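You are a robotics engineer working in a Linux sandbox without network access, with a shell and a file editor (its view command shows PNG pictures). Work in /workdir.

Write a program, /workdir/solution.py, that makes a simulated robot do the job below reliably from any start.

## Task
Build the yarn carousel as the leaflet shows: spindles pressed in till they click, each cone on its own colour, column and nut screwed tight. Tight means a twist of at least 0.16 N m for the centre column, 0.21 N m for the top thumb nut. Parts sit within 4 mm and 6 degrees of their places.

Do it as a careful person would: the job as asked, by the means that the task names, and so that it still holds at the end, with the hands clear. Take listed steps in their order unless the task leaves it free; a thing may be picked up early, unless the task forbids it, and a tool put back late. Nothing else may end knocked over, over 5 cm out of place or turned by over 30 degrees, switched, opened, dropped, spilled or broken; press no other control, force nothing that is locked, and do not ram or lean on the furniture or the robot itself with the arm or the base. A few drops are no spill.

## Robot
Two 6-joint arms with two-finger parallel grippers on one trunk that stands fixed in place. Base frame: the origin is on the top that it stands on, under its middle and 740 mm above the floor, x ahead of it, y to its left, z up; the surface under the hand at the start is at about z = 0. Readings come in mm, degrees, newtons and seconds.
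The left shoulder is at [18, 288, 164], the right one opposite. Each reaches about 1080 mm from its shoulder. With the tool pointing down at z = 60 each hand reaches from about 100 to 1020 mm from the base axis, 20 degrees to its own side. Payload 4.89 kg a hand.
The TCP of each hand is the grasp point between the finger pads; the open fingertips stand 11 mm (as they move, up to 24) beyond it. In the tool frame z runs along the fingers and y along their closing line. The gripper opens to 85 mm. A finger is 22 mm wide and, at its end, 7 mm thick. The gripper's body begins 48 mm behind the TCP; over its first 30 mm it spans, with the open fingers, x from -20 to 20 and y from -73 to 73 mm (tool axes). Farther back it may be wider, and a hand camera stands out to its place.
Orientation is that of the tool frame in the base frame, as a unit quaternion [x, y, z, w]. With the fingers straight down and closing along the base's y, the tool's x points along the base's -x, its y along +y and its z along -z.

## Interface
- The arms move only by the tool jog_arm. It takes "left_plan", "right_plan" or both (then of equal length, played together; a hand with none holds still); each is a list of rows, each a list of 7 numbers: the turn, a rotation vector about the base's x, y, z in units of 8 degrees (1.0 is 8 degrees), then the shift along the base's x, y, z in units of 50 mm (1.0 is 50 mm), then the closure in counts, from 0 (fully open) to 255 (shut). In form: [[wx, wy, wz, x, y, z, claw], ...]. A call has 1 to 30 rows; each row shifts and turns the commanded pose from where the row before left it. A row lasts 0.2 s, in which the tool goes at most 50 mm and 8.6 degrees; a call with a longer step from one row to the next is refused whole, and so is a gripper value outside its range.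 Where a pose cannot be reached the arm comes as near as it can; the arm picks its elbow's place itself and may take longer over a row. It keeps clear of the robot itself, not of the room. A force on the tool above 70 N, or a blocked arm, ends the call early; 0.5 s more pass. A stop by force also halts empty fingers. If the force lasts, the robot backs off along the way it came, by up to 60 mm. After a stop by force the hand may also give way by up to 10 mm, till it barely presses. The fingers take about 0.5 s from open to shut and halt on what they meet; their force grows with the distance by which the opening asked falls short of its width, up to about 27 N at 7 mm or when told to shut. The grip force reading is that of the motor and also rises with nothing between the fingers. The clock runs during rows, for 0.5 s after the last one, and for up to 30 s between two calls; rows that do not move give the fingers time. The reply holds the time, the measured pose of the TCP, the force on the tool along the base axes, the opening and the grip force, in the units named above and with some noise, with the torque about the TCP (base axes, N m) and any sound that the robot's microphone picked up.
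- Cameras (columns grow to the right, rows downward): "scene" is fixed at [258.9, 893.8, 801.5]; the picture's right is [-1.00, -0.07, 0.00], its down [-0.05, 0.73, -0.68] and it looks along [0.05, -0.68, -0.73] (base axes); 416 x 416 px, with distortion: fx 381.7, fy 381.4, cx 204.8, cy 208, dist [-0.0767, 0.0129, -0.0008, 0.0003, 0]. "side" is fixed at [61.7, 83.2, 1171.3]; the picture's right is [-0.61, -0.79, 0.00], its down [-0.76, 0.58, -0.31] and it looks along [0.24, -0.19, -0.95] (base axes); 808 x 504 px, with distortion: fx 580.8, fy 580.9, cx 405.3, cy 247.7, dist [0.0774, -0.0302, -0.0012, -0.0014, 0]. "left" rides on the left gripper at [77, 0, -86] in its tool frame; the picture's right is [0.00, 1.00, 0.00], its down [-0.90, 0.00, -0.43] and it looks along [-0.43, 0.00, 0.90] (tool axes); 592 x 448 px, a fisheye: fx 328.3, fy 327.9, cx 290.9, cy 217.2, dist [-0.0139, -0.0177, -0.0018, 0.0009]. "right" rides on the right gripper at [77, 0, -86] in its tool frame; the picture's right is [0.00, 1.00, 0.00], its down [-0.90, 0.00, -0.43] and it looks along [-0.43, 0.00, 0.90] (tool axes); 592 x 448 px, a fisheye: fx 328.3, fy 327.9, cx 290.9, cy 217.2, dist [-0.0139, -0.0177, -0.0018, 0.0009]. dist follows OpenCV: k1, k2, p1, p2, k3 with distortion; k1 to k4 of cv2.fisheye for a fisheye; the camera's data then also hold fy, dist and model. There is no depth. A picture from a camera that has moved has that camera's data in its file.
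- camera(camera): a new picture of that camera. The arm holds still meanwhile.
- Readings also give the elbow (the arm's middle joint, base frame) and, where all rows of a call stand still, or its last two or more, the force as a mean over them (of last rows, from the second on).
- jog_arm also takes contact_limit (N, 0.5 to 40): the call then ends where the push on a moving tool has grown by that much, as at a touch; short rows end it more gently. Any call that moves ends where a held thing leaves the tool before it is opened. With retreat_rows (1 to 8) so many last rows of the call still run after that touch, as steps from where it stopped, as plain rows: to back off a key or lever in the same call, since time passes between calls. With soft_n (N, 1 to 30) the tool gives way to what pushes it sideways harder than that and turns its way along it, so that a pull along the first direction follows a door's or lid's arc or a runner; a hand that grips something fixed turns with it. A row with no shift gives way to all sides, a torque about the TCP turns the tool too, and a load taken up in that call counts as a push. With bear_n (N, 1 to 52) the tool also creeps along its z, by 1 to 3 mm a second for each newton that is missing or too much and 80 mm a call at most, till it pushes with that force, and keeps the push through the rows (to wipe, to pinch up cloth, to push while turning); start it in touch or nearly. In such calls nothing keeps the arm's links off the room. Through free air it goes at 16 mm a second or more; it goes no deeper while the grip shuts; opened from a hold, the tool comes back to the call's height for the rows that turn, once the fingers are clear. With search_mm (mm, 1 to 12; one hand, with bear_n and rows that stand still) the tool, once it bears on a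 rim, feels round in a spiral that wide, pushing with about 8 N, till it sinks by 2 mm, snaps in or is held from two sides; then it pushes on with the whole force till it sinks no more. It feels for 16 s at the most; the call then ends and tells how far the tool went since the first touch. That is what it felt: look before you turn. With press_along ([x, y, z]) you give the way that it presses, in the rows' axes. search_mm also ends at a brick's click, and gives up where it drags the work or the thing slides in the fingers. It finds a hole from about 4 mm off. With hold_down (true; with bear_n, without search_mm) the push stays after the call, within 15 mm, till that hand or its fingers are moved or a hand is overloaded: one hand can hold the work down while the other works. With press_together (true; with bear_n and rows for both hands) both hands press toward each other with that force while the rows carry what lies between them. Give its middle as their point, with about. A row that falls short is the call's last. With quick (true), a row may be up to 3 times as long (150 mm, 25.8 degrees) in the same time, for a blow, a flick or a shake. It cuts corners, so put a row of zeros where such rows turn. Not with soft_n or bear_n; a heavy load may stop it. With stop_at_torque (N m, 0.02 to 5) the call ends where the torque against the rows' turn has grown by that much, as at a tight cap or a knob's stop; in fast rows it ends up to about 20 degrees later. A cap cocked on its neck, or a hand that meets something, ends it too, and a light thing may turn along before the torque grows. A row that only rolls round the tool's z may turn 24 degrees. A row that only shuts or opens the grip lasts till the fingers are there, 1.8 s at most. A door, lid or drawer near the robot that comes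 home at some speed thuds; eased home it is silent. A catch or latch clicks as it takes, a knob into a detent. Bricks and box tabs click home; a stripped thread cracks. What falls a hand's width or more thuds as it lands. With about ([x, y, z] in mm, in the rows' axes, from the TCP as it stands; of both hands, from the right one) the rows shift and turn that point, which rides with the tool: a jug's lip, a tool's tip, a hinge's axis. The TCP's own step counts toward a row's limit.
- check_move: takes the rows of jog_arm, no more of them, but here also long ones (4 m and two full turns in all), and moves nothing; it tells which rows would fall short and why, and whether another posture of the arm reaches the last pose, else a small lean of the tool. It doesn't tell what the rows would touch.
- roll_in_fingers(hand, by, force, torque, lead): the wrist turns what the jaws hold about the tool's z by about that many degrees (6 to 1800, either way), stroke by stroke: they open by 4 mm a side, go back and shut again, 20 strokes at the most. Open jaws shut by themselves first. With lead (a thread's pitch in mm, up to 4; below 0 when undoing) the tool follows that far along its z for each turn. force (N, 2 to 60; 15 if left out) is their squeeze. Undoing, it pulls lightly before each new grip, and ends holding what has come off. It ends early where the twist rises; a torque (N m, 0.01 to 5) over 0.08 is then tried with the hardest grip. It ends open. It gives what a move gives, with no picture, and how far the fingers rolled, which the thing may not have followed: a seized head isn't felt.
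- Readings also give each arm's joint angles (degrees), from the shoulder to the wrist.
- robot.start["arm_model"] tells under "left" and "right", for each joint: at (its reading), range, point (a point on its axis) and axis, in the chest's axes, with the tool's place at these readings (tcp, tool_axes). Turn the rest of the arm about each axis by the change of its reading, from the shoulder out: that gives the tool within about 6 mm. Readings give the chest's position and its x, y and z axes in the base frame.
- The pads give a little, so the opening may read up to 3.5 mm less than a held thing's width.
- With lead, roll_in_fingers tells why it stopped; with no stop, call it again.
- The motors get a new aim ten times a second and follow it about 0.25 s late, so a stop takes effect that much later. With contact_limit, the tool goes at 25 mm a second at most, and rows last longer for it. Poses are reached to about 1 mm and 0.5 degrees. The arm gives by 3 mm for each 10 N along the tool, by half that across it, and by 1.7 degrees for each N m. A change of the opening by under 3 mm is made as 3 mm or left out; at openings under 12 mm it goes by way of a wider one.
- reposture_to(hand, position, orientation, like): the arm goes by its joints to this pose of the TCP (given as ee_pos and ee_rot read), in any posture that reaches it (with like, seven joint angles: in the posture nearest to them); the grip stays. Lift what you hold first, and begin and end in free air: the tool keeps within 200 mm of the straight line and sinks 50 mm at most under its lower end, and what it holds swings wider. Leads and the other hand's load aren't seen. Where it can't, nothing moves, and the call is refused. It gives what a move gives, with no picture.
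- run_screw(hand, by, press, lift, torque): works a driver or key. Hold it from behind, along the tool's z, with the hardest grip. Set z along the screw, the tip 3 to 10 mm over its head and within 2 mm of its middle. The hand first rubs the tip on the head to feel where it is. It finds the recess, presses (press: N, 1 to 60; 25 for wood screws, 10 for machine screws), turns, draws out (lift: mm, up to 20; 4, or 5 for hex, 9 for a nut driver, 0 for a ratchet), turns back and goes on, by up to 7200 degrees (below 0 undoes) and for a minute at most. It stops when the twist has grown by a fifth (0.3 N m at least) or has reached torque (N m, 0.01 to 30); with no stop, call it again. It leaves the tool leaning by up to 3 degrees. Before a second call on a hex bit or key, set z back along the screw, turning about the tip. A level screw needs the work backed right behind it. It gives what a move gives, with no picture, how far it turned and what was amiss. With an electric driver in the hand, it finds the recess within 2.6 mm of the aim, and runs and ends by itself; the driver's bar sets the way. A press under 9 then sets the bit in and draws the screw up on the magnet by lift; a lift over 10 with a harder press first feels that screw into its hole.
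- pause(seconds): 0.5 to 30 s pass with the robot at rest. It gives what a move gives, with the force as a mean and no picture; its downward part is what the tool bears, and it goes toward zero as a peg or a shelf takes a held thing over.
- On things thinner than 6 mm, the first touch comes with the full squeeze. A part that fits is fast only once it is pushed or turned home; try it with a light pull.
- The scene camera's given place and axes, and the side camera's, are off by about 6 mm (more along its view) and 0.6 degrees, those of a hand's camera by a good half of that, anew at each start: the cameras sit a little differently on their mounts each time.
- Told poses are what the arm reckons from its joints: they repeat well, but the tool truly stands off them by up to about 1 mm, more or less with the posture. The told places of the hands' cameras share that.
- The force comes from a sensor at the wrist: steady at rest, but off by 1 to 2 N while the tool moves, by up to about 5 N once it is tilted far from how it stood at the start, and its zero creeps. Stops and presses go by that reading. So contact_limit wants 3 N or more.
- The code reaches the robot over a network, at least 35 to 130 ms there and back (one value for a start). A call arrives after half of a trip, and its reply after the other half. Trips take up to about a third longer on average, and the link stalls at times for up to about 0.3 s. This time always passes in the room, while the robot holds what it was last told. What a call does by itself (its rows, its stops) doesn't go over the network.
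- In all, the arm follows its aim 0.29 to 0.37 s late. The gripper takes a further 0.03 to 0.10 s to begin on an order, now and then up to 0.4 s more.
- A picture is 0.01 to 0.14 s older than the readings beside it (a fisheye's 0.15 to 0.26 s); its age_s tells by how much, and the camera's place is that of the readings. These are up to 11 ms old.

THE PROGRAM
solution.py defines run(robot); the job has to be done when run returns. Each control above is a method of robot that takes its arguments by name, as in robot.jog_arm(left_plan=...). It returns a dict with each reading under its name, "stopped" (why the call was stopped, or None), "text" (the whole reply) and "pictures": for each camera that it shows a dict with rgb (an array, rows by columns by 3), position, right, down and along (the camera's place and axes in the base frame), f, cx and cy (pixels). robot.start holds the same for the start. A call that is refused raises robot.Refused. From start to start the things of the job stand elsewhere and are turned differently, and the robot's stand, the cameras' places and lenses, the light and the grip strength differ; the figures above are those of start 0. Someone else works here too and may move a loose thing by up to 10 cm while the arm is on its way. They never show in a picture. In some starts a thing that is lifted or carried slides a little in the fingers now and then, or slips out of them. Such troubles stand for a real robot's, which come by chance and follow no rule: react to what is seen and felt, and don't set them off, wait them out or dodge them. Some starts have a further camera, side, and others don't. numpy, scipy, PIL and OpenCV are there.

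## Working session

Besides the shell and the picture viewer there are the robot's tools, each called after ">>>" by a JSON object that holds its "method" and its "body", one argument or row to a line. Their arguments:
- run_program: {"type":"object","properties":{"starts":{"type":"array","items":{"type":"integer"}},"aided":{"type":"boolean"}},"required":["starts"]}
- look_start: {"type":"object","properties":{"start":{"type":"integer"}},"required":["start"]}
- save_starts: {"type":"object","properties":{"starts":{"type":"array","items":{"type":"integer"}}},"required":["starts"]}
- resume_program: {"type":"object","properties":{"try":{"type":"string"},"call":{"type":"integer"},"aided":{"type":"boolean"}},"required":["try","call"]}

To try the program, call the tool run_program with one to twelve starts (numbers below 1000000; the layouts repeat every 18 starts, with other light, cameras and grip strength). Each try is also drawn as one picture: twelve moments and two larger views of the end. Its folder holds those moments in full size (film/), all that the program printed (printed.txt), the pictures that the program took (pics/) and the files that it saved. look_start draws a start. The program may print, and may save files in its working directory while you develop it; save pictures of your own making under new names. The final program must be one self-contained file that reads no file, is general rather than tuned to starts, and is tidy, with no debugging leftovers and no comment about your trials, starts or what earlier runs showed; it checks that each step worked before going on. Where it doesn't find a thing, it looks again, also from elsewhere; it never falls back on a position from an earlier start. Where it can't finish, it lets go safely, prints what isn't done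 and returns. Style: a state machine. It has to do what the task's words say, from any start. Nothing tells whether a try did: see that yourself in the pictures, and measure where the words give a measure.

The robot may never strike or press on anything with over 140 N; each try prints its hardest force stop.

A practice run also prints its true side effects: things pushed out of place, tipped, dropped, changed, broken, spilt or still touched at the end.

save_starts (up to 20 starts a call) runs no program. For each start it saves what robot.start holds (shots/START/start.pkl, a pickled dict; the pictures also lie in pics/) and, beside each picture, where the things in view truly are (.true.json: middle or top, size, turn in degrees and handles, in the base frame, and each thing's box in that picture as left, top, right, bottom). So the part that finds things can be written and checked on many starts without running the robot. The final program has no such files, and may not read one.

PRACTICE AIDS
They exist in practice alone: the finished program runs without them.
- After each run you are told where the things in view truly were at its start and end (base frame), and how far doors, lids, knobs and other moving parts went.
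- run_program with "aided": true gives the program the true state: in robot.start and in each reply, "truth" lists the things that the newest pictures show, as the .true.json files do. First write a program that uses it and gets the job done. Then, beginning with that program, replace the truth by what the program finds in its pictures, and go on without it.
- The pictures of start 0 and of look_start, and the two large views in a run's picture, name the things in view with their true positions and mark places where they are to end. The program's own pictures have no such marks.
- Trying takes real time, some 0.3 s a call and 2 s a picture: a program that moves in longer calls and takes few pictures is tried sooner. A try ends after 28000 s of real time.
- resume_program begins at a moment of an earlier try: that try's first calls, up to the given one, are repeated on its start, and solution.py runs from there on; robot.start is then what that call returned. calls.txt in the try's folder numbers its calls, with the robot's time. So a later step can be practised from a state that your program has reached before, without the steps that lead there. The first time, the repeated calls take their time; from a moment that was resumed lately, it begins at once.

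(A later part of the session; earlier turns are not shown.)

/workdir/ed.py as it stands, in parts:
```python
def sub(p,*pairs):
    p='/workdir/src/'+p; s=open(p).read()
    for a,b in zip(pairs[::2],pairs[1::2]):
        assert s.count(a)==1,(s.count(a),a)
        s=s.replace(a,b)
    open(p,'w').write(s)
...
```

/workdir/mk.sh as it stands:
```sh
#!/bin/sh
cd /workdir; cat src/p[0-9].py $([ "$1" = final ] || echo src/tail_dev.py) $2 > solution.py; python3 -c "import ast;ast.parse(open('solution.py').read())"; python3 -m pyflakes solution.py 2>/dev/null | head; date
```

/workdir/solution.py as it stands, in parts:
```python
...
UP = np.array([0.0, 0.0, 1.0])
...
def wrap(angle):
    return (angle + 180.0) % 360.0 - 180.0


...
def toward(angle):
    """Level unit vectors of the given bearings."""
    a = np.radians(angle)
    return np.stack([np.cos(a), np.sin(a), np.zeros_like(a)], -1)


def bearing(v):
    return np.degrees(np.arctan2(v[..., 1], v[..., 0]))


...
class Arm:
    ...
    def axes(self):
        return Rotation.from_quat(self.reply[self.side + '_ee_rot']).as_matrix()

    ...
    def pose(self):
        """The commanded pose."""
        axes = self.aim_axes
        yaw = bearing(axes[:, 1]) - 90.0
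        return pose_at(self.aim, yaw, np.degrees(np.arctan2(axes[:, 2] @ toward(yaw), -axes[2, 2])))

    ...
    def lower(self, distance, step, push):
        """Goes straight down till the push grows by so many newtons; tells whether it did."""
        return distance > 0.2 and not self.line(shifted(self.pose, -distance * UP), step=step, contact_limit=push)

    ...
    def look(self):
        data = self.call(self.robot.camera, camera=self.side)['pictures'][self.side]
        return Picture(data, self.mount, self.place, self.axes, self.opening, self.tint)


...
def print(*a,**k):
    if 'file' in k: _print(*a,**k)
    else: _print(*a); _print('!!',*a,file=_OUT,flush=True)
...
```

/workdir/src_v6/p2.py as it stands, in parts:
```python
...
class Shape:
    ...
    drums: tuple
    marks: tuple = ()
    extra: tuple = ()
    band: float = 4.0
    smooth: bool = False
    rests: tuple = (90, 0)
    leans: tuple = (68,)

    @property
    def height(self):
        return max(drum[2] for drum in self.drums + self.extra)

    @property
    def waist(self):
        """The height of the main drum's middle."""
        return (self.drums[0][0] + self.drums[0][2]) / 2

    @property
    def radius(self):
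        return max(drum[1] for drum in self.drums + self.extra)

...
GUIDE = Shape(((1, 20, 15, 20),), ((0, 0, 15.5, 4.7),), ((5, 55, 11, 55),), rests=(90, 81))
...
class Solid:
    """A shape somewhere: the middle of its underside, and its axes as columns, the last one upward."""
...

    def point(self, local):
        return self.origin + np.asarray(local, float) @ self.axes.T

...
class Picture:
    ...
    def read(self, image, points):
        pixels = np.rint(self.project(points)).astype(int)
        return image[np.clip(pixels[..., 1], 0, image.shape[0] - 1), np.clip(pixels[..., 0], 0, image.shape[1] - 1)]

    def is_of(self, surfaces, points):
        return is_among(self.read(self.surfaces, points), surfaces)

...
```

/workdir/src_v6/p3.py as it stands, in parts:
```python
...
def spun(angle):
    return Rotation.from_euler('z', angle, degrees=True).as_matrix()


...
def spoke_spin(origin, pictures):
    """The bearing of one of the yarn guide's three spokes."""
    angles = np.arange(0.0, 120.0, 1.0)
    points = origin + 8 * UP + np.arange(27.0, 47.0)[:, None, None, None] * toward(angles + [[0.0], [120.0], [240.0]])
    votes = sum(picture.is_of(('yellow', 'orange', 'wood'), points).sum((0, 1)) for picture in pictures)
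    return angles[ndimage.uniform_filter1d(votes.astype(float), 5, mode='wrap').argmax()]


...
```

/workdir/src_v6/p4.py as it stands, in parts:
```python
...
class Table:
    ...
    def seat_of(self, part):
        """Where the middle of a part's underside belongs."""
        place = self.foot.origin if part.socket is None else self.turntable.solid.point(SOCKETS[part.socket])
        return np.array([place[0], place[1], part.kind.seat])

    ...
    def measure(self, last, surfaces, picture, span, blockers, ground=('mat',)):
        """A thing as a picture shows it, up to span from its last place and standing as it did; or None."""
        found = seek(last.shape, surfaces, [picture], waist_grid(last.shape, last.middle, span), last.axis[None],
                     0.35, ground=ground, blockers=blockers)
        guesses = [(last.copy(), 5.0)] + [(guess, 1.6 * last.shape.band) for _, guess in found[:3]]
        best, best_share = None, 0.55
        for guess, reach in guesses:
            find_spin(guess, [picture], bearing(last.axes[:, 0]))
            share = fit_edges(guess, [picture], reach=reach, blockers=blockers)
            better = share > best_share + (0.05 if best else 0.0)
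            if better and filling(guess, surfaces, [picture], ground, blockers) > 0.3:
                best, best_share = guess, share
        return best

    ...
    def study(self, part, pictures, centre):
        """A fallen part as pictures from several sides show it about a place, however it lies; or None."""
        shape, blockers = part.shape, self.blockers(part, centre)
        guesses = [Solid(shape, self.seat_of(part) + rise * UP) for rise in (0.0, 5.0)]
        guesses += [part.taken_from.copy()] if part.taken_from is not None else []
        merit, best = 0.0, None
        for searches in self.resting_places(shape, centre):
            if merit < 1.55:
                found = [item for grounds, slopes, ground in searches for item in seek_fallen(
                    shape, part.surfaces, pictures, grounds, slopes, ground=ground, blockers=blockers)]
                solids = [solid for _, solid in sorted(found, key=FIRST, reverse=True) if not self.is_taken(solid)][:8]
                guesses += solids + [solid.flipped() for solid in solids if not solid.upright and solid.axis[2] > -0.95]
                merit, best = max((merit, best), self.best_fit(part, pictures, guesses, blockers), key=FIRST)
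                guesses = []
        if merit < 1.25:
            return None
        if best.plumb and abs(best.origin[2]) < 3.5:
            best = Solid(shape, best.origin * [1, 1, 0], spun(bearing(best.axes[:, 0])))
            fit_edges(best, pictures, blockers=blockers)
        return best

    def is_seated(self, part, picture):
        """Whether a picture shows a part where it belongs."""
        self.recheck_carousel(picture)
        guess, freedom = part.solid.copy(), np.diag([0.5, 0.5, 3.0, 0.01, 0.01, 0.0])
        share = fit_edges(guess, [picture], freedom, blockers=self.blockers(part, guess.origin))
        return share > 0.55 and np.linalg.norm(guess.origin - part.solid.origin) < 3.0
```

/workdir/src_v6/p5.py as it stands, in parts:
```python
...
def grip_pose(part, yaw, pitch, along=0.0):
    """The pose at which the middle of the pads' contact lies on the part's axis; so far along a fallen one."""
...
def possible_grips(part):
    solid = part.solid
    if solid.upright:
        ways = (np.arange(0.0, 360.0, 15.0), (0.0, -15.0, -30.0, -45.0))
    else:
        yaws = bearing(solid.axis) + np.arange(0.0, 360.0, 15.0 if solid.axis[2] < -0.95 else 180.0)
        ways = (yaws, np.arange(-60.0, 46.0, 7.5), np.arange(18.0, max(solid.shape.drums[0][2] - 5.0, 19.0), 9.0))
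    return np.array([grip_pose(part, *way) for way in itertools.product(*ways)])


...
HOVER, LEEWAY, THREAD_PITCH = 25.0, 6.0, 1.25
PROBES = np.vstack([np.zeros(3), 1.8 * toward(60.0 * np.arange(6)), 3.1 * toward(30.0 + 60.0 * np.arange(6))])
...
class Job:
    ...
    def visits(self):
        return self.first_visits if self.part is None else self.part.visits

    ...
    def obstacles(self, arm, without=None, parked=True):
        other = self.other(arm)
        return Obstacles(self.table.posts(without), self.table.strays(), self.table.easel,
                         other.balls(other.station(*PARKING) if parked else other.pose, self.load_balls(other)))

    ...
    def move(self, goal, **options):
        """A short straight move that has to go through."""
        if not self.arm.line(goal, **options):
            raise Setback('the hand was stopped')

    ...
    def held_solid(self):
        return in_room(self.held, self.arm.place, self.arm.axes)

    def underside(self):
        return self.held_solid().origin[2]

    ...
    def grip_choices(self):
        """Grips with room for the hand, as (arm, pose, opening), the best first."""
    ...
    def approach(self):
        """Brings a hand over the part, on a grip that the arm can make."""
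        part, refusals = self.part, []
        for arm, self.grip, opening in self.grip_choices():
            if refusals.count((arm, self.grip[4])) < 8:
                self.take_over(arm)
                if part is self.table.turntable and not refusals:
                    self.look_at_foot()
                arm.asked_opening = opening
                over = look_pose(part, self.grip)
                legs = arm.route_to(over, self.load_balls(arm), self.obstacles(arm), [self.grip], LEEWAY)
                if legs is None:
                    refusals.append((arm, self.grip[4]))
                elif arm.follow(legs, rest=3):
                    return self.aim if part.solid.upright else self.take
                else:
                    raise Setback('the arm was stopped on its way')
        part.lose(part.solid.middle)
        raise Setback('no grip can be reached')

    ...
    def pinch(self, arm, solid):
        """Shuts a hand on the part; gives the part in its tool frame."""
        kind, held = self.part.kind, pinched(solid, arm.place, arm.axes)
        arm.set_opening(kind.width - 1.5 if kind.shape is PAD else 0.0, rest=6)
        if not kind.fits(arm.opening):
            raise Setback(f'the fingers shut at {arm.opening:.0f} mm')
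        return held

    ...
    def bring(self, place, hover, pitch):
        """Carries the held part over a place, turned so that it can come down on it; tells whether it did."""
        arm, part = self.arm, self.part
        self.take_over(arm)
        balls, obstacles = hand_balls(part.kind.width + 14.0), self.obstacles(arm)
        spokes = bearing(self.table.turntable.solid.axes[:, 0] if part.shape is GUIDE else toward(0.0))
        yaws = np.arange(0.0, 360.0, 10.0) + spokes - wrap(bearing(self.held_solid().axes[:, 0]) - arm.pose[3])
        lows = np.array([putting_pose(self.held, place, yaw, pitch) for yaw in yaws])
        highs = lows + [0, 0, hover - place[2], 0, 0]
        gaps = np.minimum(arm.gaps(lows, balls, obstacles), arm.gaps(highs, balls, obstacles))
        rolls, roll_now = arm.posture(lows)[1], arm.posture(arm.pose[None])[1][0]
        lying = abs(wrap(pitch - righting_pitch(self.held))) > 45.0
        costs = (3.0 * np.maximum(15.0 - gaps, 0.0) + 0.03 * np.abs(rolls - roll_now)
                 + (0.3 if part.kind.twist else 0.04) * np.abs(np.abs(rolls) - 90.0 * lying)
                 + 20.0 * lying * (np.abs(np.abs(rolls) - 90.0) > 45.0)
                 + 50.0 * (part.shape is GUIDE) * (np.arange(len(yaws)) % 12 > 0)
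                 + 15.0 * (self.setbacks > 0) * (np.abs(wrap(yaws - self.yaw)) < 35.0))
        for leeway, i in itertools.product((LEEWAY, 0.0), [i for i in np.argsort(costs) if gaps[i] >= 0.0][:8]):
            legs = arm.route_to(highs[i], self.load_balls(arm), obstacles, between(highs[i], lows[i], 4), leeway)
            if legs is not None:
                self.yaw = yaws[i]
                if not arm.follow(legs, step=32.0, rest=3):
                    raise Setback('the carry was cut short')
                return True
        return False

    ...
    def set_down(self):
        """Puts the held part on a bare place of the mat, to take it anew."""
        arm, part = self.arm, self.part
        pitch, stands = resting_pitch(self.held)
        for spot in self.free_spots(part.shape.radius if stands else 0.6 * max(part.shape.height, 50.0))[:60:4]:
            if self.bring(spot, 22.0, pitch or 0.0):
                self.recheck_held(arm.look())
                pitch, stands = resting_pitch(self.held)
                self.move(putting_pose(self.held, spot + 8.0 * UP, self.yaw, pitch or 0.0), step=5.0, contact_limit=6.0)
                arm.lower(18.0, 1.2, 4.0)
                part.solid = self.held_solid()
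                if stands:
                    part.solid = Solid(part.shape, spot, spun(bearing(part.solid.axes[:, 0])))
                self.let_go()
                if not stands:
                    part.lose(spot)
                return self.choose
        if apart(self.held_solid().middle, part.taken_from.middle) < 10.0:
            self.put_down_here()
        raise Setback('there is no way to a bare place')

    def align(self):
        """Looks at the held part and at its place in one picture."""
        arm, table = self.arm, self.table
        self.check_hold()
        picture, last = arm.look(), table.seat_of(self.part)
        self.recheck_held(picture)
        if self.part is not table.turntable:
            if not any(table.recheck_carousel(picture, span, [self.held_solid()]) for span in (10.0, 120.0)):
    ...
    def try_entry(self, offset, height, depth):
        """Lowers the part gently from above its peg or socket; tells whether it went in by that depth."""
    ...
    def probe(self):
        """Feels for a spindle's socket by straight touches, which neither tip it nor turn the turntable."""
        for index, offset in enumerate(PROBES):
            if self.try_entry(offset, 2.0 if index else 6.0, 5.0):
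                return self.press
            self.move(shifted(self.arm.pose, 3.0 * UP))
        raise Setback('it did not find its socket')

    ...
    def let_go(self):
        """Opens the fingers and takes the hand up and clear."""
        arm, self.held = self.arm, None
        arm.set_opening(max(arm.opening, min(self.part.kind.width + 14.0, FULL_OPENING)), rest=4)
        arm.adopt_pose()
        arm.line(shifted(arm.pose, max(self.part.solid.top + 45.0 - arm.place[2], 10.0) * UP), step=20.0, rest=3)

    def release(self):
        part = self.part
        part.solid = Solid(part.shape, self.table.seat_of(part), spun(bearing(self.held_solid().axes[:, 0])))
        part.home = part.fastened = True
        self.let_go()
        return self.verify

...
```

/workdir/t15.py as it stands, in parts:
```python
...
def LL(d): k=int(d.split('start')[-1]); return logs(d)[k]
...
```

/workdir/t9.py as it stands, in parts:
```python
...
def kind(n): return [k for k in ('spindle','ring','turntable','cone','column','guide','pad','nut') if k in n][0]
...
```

```bash
cd /workdir && cat > e17.py <<'E'
from ed import *
sub('src/p5.py',"(0.0, -15.0, -30.0, -45.0))","np.arange(0.0, -61.0, -15.0))")
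sub('src/p5.py',"""        for arm, self.grip, opening in self.grip_choices():
            if refusals.count((arm, self.grip[4])) < 8:
""","""        for leeway, (arm, self.grip, opening) in itertools.product((LEEWAY, 0.0), self.grip_choices()):
            if refusals.count((arm, self.grip[4], leeway)) < 8:
""","self.obstacles(arm), [self.grip], LEEWAY)","self.obstacles(arm), [self.grip], leeway)",
"refusals.append((arm, self.grip[4]))","refusals.append((arm, self.grip[4], leeway))",
"""        for index, offset in enumerate(PROBES):
            if self.try_entry(offset, 2.0 if index else 6.0, 5.0):
                return self.press
""","""        entry, depth = self.part.kind.entry, 5.0
        for index, offset in enumerate(PROBES):
            if not self.try_entry(offset, 2.0 if index else 6.0, depth) and self.underside() < entry - 2.0:
                self.arm.lower(self.underside() - entry + depth + 2.0, 1.0, 8.0)
            if self.underside() < entry - depth:
                return self.press
""",
"""        self.let_go()
        return self.verify
""","""        self.let_go()
        return self.turn_spokes if part.shape is GUIDE else self.verify

    def turn_spokes(self):
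        \"\"\"Takes the yarn guide again and turns it, where its spokes miss the red, yellow and blue cones.\"\"\"
        arm, guide, picture = self.arm, self.part, self.arm.look()
        seated = self.table.is_seated(guide, picture)
        miss = wrap(3.0 * (self.table.spin - spoke_spin(guide.solid.origin, [picture]))) / 3.0
        if abs(miss) < 3.0 or not seated or self.visits['turn_spokes'] > 4:
            return self.verify
        self.move(grip_pose(guide, arm.pose[3], 0.0), step=5.0, rest=3, contact_limit=8.0)
        self.held = self.pinch(arm, guide.solid)
        self.move(arm.pose + [0, 0, 0, np.clip(miss, -15.0, 15.0), 0], rest=3, contact_limit=8.0)
        return self.release
""",
"""        spokes = bearing(self.table.turntable.solid.axes[:, 0] if part.shape is GUIDE else toward(0.0))
""","""        spokes = self.table.spin if part.shape is GUIDE else 0.0
""",
"""        part.solid = Solid(part.shape, self.table.seat_of(part), spun(bearing(self.held_solid().axes[:, 0])))
""","""        part.solid = Solid(part.shape, self.table.seat_of(part), spun(self.held_solid().spin))
""",
"wrap(bearing(self.held_solid().axes[:, 0]) - arm.pose[3])","wrap(self.held_solid().spin - arm.pose[3])",
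"spun(bearing(part.solid.axes[:, 0]))","spun(part.solid.spin)",
"self.table.spin - spoke","self.table.turntable.solid.spin - spoke",
"self.table.spin if","self.table.turntable.solid.spin if")
sub('src/p4.py',"bearing(last.axes[:, 0])","last.spin","spun(bearing(best.axes[:, 0]))","spun(best.spin)")
sub('src/p2.py',"""    def point(self, local):""","""    @property
    def spin(self):
        return bearing(self.axes[:, 0])

    def point(self, local):""")
sub('src/p3.py','''    """The bearing of one of the yarn guide's three spokes."""
    angles = np.arange(0.0, 120.0, 1.0)
    points = origin + 8 * UP + np.arange(27.0, 47.0)[:, None, None, None] * toward(angles + [[0.0], [120.0], [240.0]])
    votes = sum(picture.is_of(('yellow', 'orange', 'wood'), points).sum((0, 1)) for picture in pictures)
    return angles[ndimage.uniform_filter1d(votes.astype(float), 5, mode='wrap').argmax()]
''','''    """The bearing of one of the yarn guide's three spokes: brass lines that stand out from both their sides."""
    angles = np.arange(0.0, 120.0, 1.0)
    ways = toward(angles + [[0.0], [120.0], [240.0]])
    points, beside = origin + 8 * UP + np.arange(25.0, 49.0)[:, None, None, None] * ways, 3.5 * np.cross(UP, ways)
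    votes = np.zeros(len(angles))
    for picture in pictures:
        on, left, right = (picture.read(picture.smooth, points + side * beside) for side in (0, -1, 1))
        contrast = np.minimum(np.linalg.norm(on - left, axis=-1), np.linalg.norm(on - right, axis=-1))
        votes += (np.minimum(contrast, 25.0) * picture.is_of(('yellow', 'orange', 'wood'), points)).sum((0, 1))
    return angles[ndimage.uniform_filter1d(votes, 5, mode='wrap').argmax()]
''')
E
python3 e17.py && ./mk.sh && grep -n "axes\[:, 0\]" src/p*.py; awk 'length>120' solution.py | head -3; cat ed.py
cat > t23.py <<'E'
from t15 import *
w=lambda a:(a+60)%120-60
for d in sorted(glob.glob('runs/033*')+glob.glob('runs/034*')):
    L=LL(d); out=[]
    for i,e in enumerate(L):
        if e['part'] in('yarn guide','felt pad','thumb nut') and e['tag'] in('verify',):
            o=e['parts']['yarn guide'][1][0]; t=S.bearing(e['parts']['turntable'][1][1][:,0])
            out.append(f"{e['part'][-3:]} {w(t-S.spoke_spin(o,[PP(e)])):.1f}")
    print(d[-11:],' | '.join(out))
E
python3 t23.py
```

```text
    _LOG.append(dict(tag=j.state,part=j.part.name if j.part else None,side=self.side,pic=p,truth=r.get('truth'),place=self.place,axes=self.axes,opening=self.opening,mount=self.mount.copy(),tint=self.tint,
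        held=None if j.held is None else (j.held.origin.copy(),j.held.axes.copy()),foot=None if j.table.foot is None else j.table.foot.origin.copy(),
        parts={q.name:(q.home,None if q.solid is None else (q.solid.origin.copy(),q.solid.axes.copy())) for q in j.table.parts}))
def sub(p,*pairs):
    p='/workdir/src/'+p; s=open(p).read()
    for a,b in zip(pairs[::2],pairs[1::2]):
        assert s.count(a)==1,(s.count(a),a)
        s=s.replace(a,b)
    open(p,'w').write(s)
def cut(p,a,b,new):
    p='/workdir/src/'+p; s=open(p).read()
    assert s.count(a)==1,(s.count(a),a)
    i=s.index(a); j=len(s) if b is None else s.index(b,i+1)
    open(p,'w').write(s[:i]+new+s[j:])
033_start71 ide -2.4 | pad -1.4 | nut -1.4
033_start72 ide 1.1 | pad 1.2 | nut 2.2
033_start73 ide 3.0 | pad 3.7 | nut 1.6
033_start74 ide 4.4 | pad 3.8 | nut 3.7
033_start75 ide -1.9 | pad -3.5 | nut -1.5
033_start76 ide 0.5 | pad 0.4 | nut 2.4
033_start77 ide -1.2 | pad -1.5 | nut -1.5
033_start78 ide 2.5 | pad -0.5 | nut -33.5
033_start79 
033_start80 ide 6.0 | pad 5.0 | nut 49.0
033_start81 ide 0.4 | pad -0.2 | nut -0.1
033_start84 ide 0.3 | pad 0.3 | nut 0.3
034_start82 ide 0.6 | pad -0.3 | nut -0.3
034_start83 ide 2.0 | pad 1.9 | nut 1.9
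034_start85 ide -6.2 | pad -6.5 | nut -6.5
034_start86 ide -0.5 | pad -0.1 | nut 1.0
034_start87 ide 0.0 | pad -1.0 | nut 0.9
034_start88 ide 1.0 | pad 0.1 | nut 0.1
034_start89 ide 1.6 | pad -0.4 | nut 0.6
034_start90 ide 1.0 | pad 1.0 | nut 0.8
034_start91 ide 1.1 | pad 0.3 | nut 2.3
034_start92 ide -0.0 | pad 1.1 | nut -47.8
034_start94 ide 1.2 | pad 1.1 | nut 0.2
034_start97 ide 0.2 | pad 0.0 | nut 0.0Traceback (most recent call last):
  File "/workdir/e17.py", line 2, in <module>
    sub('src/p5.py',"(0.0, -15.0, -30.0, -45.0))","np.arange(0.0, -61.0, -15.0))")
    ~~~^^^^^^^^^^^^^^^^^^^^^^^^^^^^^^^^^^^^^^^^^^^^^^^^^^^^^^^^^^^^^^^^^^^^^^^^^^^
  File "/workdir/ed.py", line 2, in sub
    p='/workdir/src/'+p; s=open(p).read()
                           ~~~~^^^
FileNotFoundError: [Errno 2] No such file or directory: '/workdir/src/src/p5.py'
```

```bash
cd /workdir && sed -i "s#'src/p#'p#" e17.py && python3 e17.py && ./mk.sh && grep -n "axes\[:, 0\]" src/p*.py; cat src/p[0-9].py | awk 'length>120' | head -3; python3 t23.py
```

```text
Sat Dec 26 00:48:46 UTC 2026
src/p2.py:74:        return bearing(self.axes[:, 0])
src/p5.py:125:        shifts = [np.r_[shift, 0, 0, 0] for shift in (0.25 * axes[:, 0], 0.4 * axes[:, 1], 0.2 * UP)]
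033_start71 ide -1.4 | pad -1.4 | nut -1.4
033_start72 ide 1.1 | pad 1.2 | nut 1.2
033_start73 ide 3.0 | pad 2.7 | nut 3.6
033_start74 ide 3.4 | pad 3.8 | nut 3.7
033_start75 ide -2.9 | pad -2.5 | nut -1.5
033_start76 ide 0.5 | pad -0.6 | nut 2.4
033_start77 ide -2.2 | pad -1.5 | nut -1.5
033_start78 ide 2.5 | pad -0.5 | nut 1.5
033_start79 
033_start80 ide 5.0 | pad 5.0 | nut 2.0
033_start81 ide -0.6 | pad -0.2 | nut -0.1
033_start84 ide 0.3 | pad 1.3 | nut 0.3
034_start82 ide -0.4 | pad -0.3 | nut -0.3
034_start83 ide 1.0 | pad 1.9 | nut 1.9
034_start85 ide -6.2 | pad -6.5 | nut -6.5
034_start86 ide -0.5 | pad -0.1 | nut 1.0
034_start87 ide -1.0 | pad -1.0 | nut 0.9
034_start88 ide 0.0 | pad 0.1 | nut 0.1
034_start89 ide -0.4 | pad -0.4 | nut 0.6
034_start90 ide 1.0 | pad 1.0 | nut 0.8
034_start91 ide 1.1 | pad 0.3 | nut 2.3
034_start92 ide -0.0 | pad 1.1 | nut 1.2
034_start94 ide 1.2 | pad 1.1 | nut 1.2
034_start97 ide 0.2 | pad 1.0 | nut 1.0
```

```bash
cd /workdir && sed -i 's/if abs(miss) < 3.0 or not seated/if abs(miss) < 2.5 or not seated/' src/p5.py && ./mk.sh && head -30 fuzz.py && timeout 400 python3 fuzz.py 2>&1 | tail -8
```

```text
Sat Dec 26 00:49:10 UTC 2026
# a kinematic fake robot: pictures blank / replayed at random; moves stop at random
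from t15 import *
import traceback,io,contextlib
R=S.Rotation
class Fake:
    class Refused(Exception): pass
    def __init__(s,seed,mode,L=None):
        s.start=pickle.load(open(sorted(glob.glob('shots/*/start.pkl'))[0],'rb')); s.r=dict(s.start); s.rng=np.random.default_rng(seed); s.mode=mode; s.n=0; s.L=L; s.width=None
        s.cam={h:(np.array(s.r[h+'_ee_pos']),R.from_quat(s.r[h+'_ee_rot']).as_matrix(),s.start['pictures'][h]) for h in('left','right')}
    def rep(s,**k):
        s.n+=1
        if s.n>6000: raise RuntimeError('endless')
        o=dict(s.r); o.update(text='',stopped=None); o.update(k); return o
    def jog_arm(s,**a):
        h='left' if 'left_plan' in a else 'right'; rows=np.array(a[h+'_plan'])
        assert np.isfinite(rows).all() and 1<=len(rows)<=30 and 0.5<=a.get('contact_limit',1)<=40
        assert np.linalg.norm(rows[:,3:6],axis=1).max()<=1.0001 and np.linalg.norm(rows[:,:3],axis=1).max()*8<=8.6,rows
        stop=s.rng.random()<s.mode.get('stop',0)
        if stop: rows=rows[:s.rng.integers(1,len(rows)+1)]
        q=R.from_quat(s.r[h+'_ee_rot'])
        for w in rows[:,:3]: q=R.from_rotvec(w*8,degrees=True)*q
        s.r[h+'_ee_rot']=q.as_quat(); s.r[h+'_ee_pos']=np.array(s.r[h+'_ee_pos'])+rows[:,3:6].sum(0)*50
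        op=85*(1-rows[-1,6]/255)
        if s.job.part is not None and op<s.job.part.kind.width and s.rng.random()>s.mode.get('slip',0) and s.r[h+'_opening']>=s.job.part.kind.width-.1: op=s.job.part.kind.width
        s.r[h+'_opening']=op
        return s.rep(stopped='x' if stop else None,heard=s.rng.choice(['','','','','','','','','snap','pop']) if s.mode.get('sound') else '')
    def check_move(s,**a):
        h='left' if 'left_plan' in a else 'right'; assert len(a[h+'_plan'])<=30
        return s.rep(**({h+' hand would fall short':'row %d'%s.rng.integers(1,20)} if s.rng.random()<s.mode.get('short',0) else {}))
    def roll_in_fingers(s,**a): return s.rep(stopped=s.rng.choice(['torque asked','x']),**{'fingers rolled':s.rng.choice([0,100])})
(4, {'trust': 1, 'stop': 0.08, 'slip': 0.03, 'short': 0.3, 'sound': 1}, 73) calls 261 4s 9 | spindle on red: the arm was stopped on its way | Not done: spindle on red, spindle on orange, spind
(5, {'trust': 1, 'stop': 0.08, 'slip': 0.03, 'short': 0.3, 'sound': 1}, 84) calls 110 3s 10 | spindle on yellow: there is no way to press it | Not done: spindle on yellow, spindle on purple, th
(7, {'trust': 1, 'stop': 0.08, 'slip': 0.03, 'short': 0.3, 'sound': 1}, 39) calls 193 3s 9 | spindle on red: it did not click home | Not done: spindle on red, spindle on orange, spind
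(8, {'trust': 1, 'stop': 0.08, 'slip': 0.03, 'short': 0.3, 'sound': 1}, 57) calls 461 6s 17 | spindle on orange: it did not click home | Not done: spindle on yellow, spindle on green, spi
(6, {'trust': 1, 'stop': 0.08, 'slip': 0.03, 'short': 0.3, 'sound': 1}, 18) calls 420 12s 20 | spindle on red: the arm was stopped on its way | Not done: spindle on red, spindle on orange, spind
(9, {'trust': 1, 'stop': 0.08, 'slip': 0.03, 'short': 0.3, 'sound': 1}, 69) calls 142 2s 8 | spindle on red: it is not seen | Not done: spindle on red, spindle on orange, spind
(11, {'trust': 1, 'stop': 0.08, 'slip': 0.03, 'short': 0.3, 'sound': 1}, 84) calls 56 2s 8 | spindle on yellow: there is no way to press it | Not done: spindle on yellow, spindle on purple, th
(10, {'trust': 1, 'stop': 0.08, 'slip': 0.03, 'short': 0.3, 'sound': 1}, 73) calls 67 2s 6 | spindle on purple: there is no way to press it | Not done: spindle on purple, felt pad, thumb nut
```

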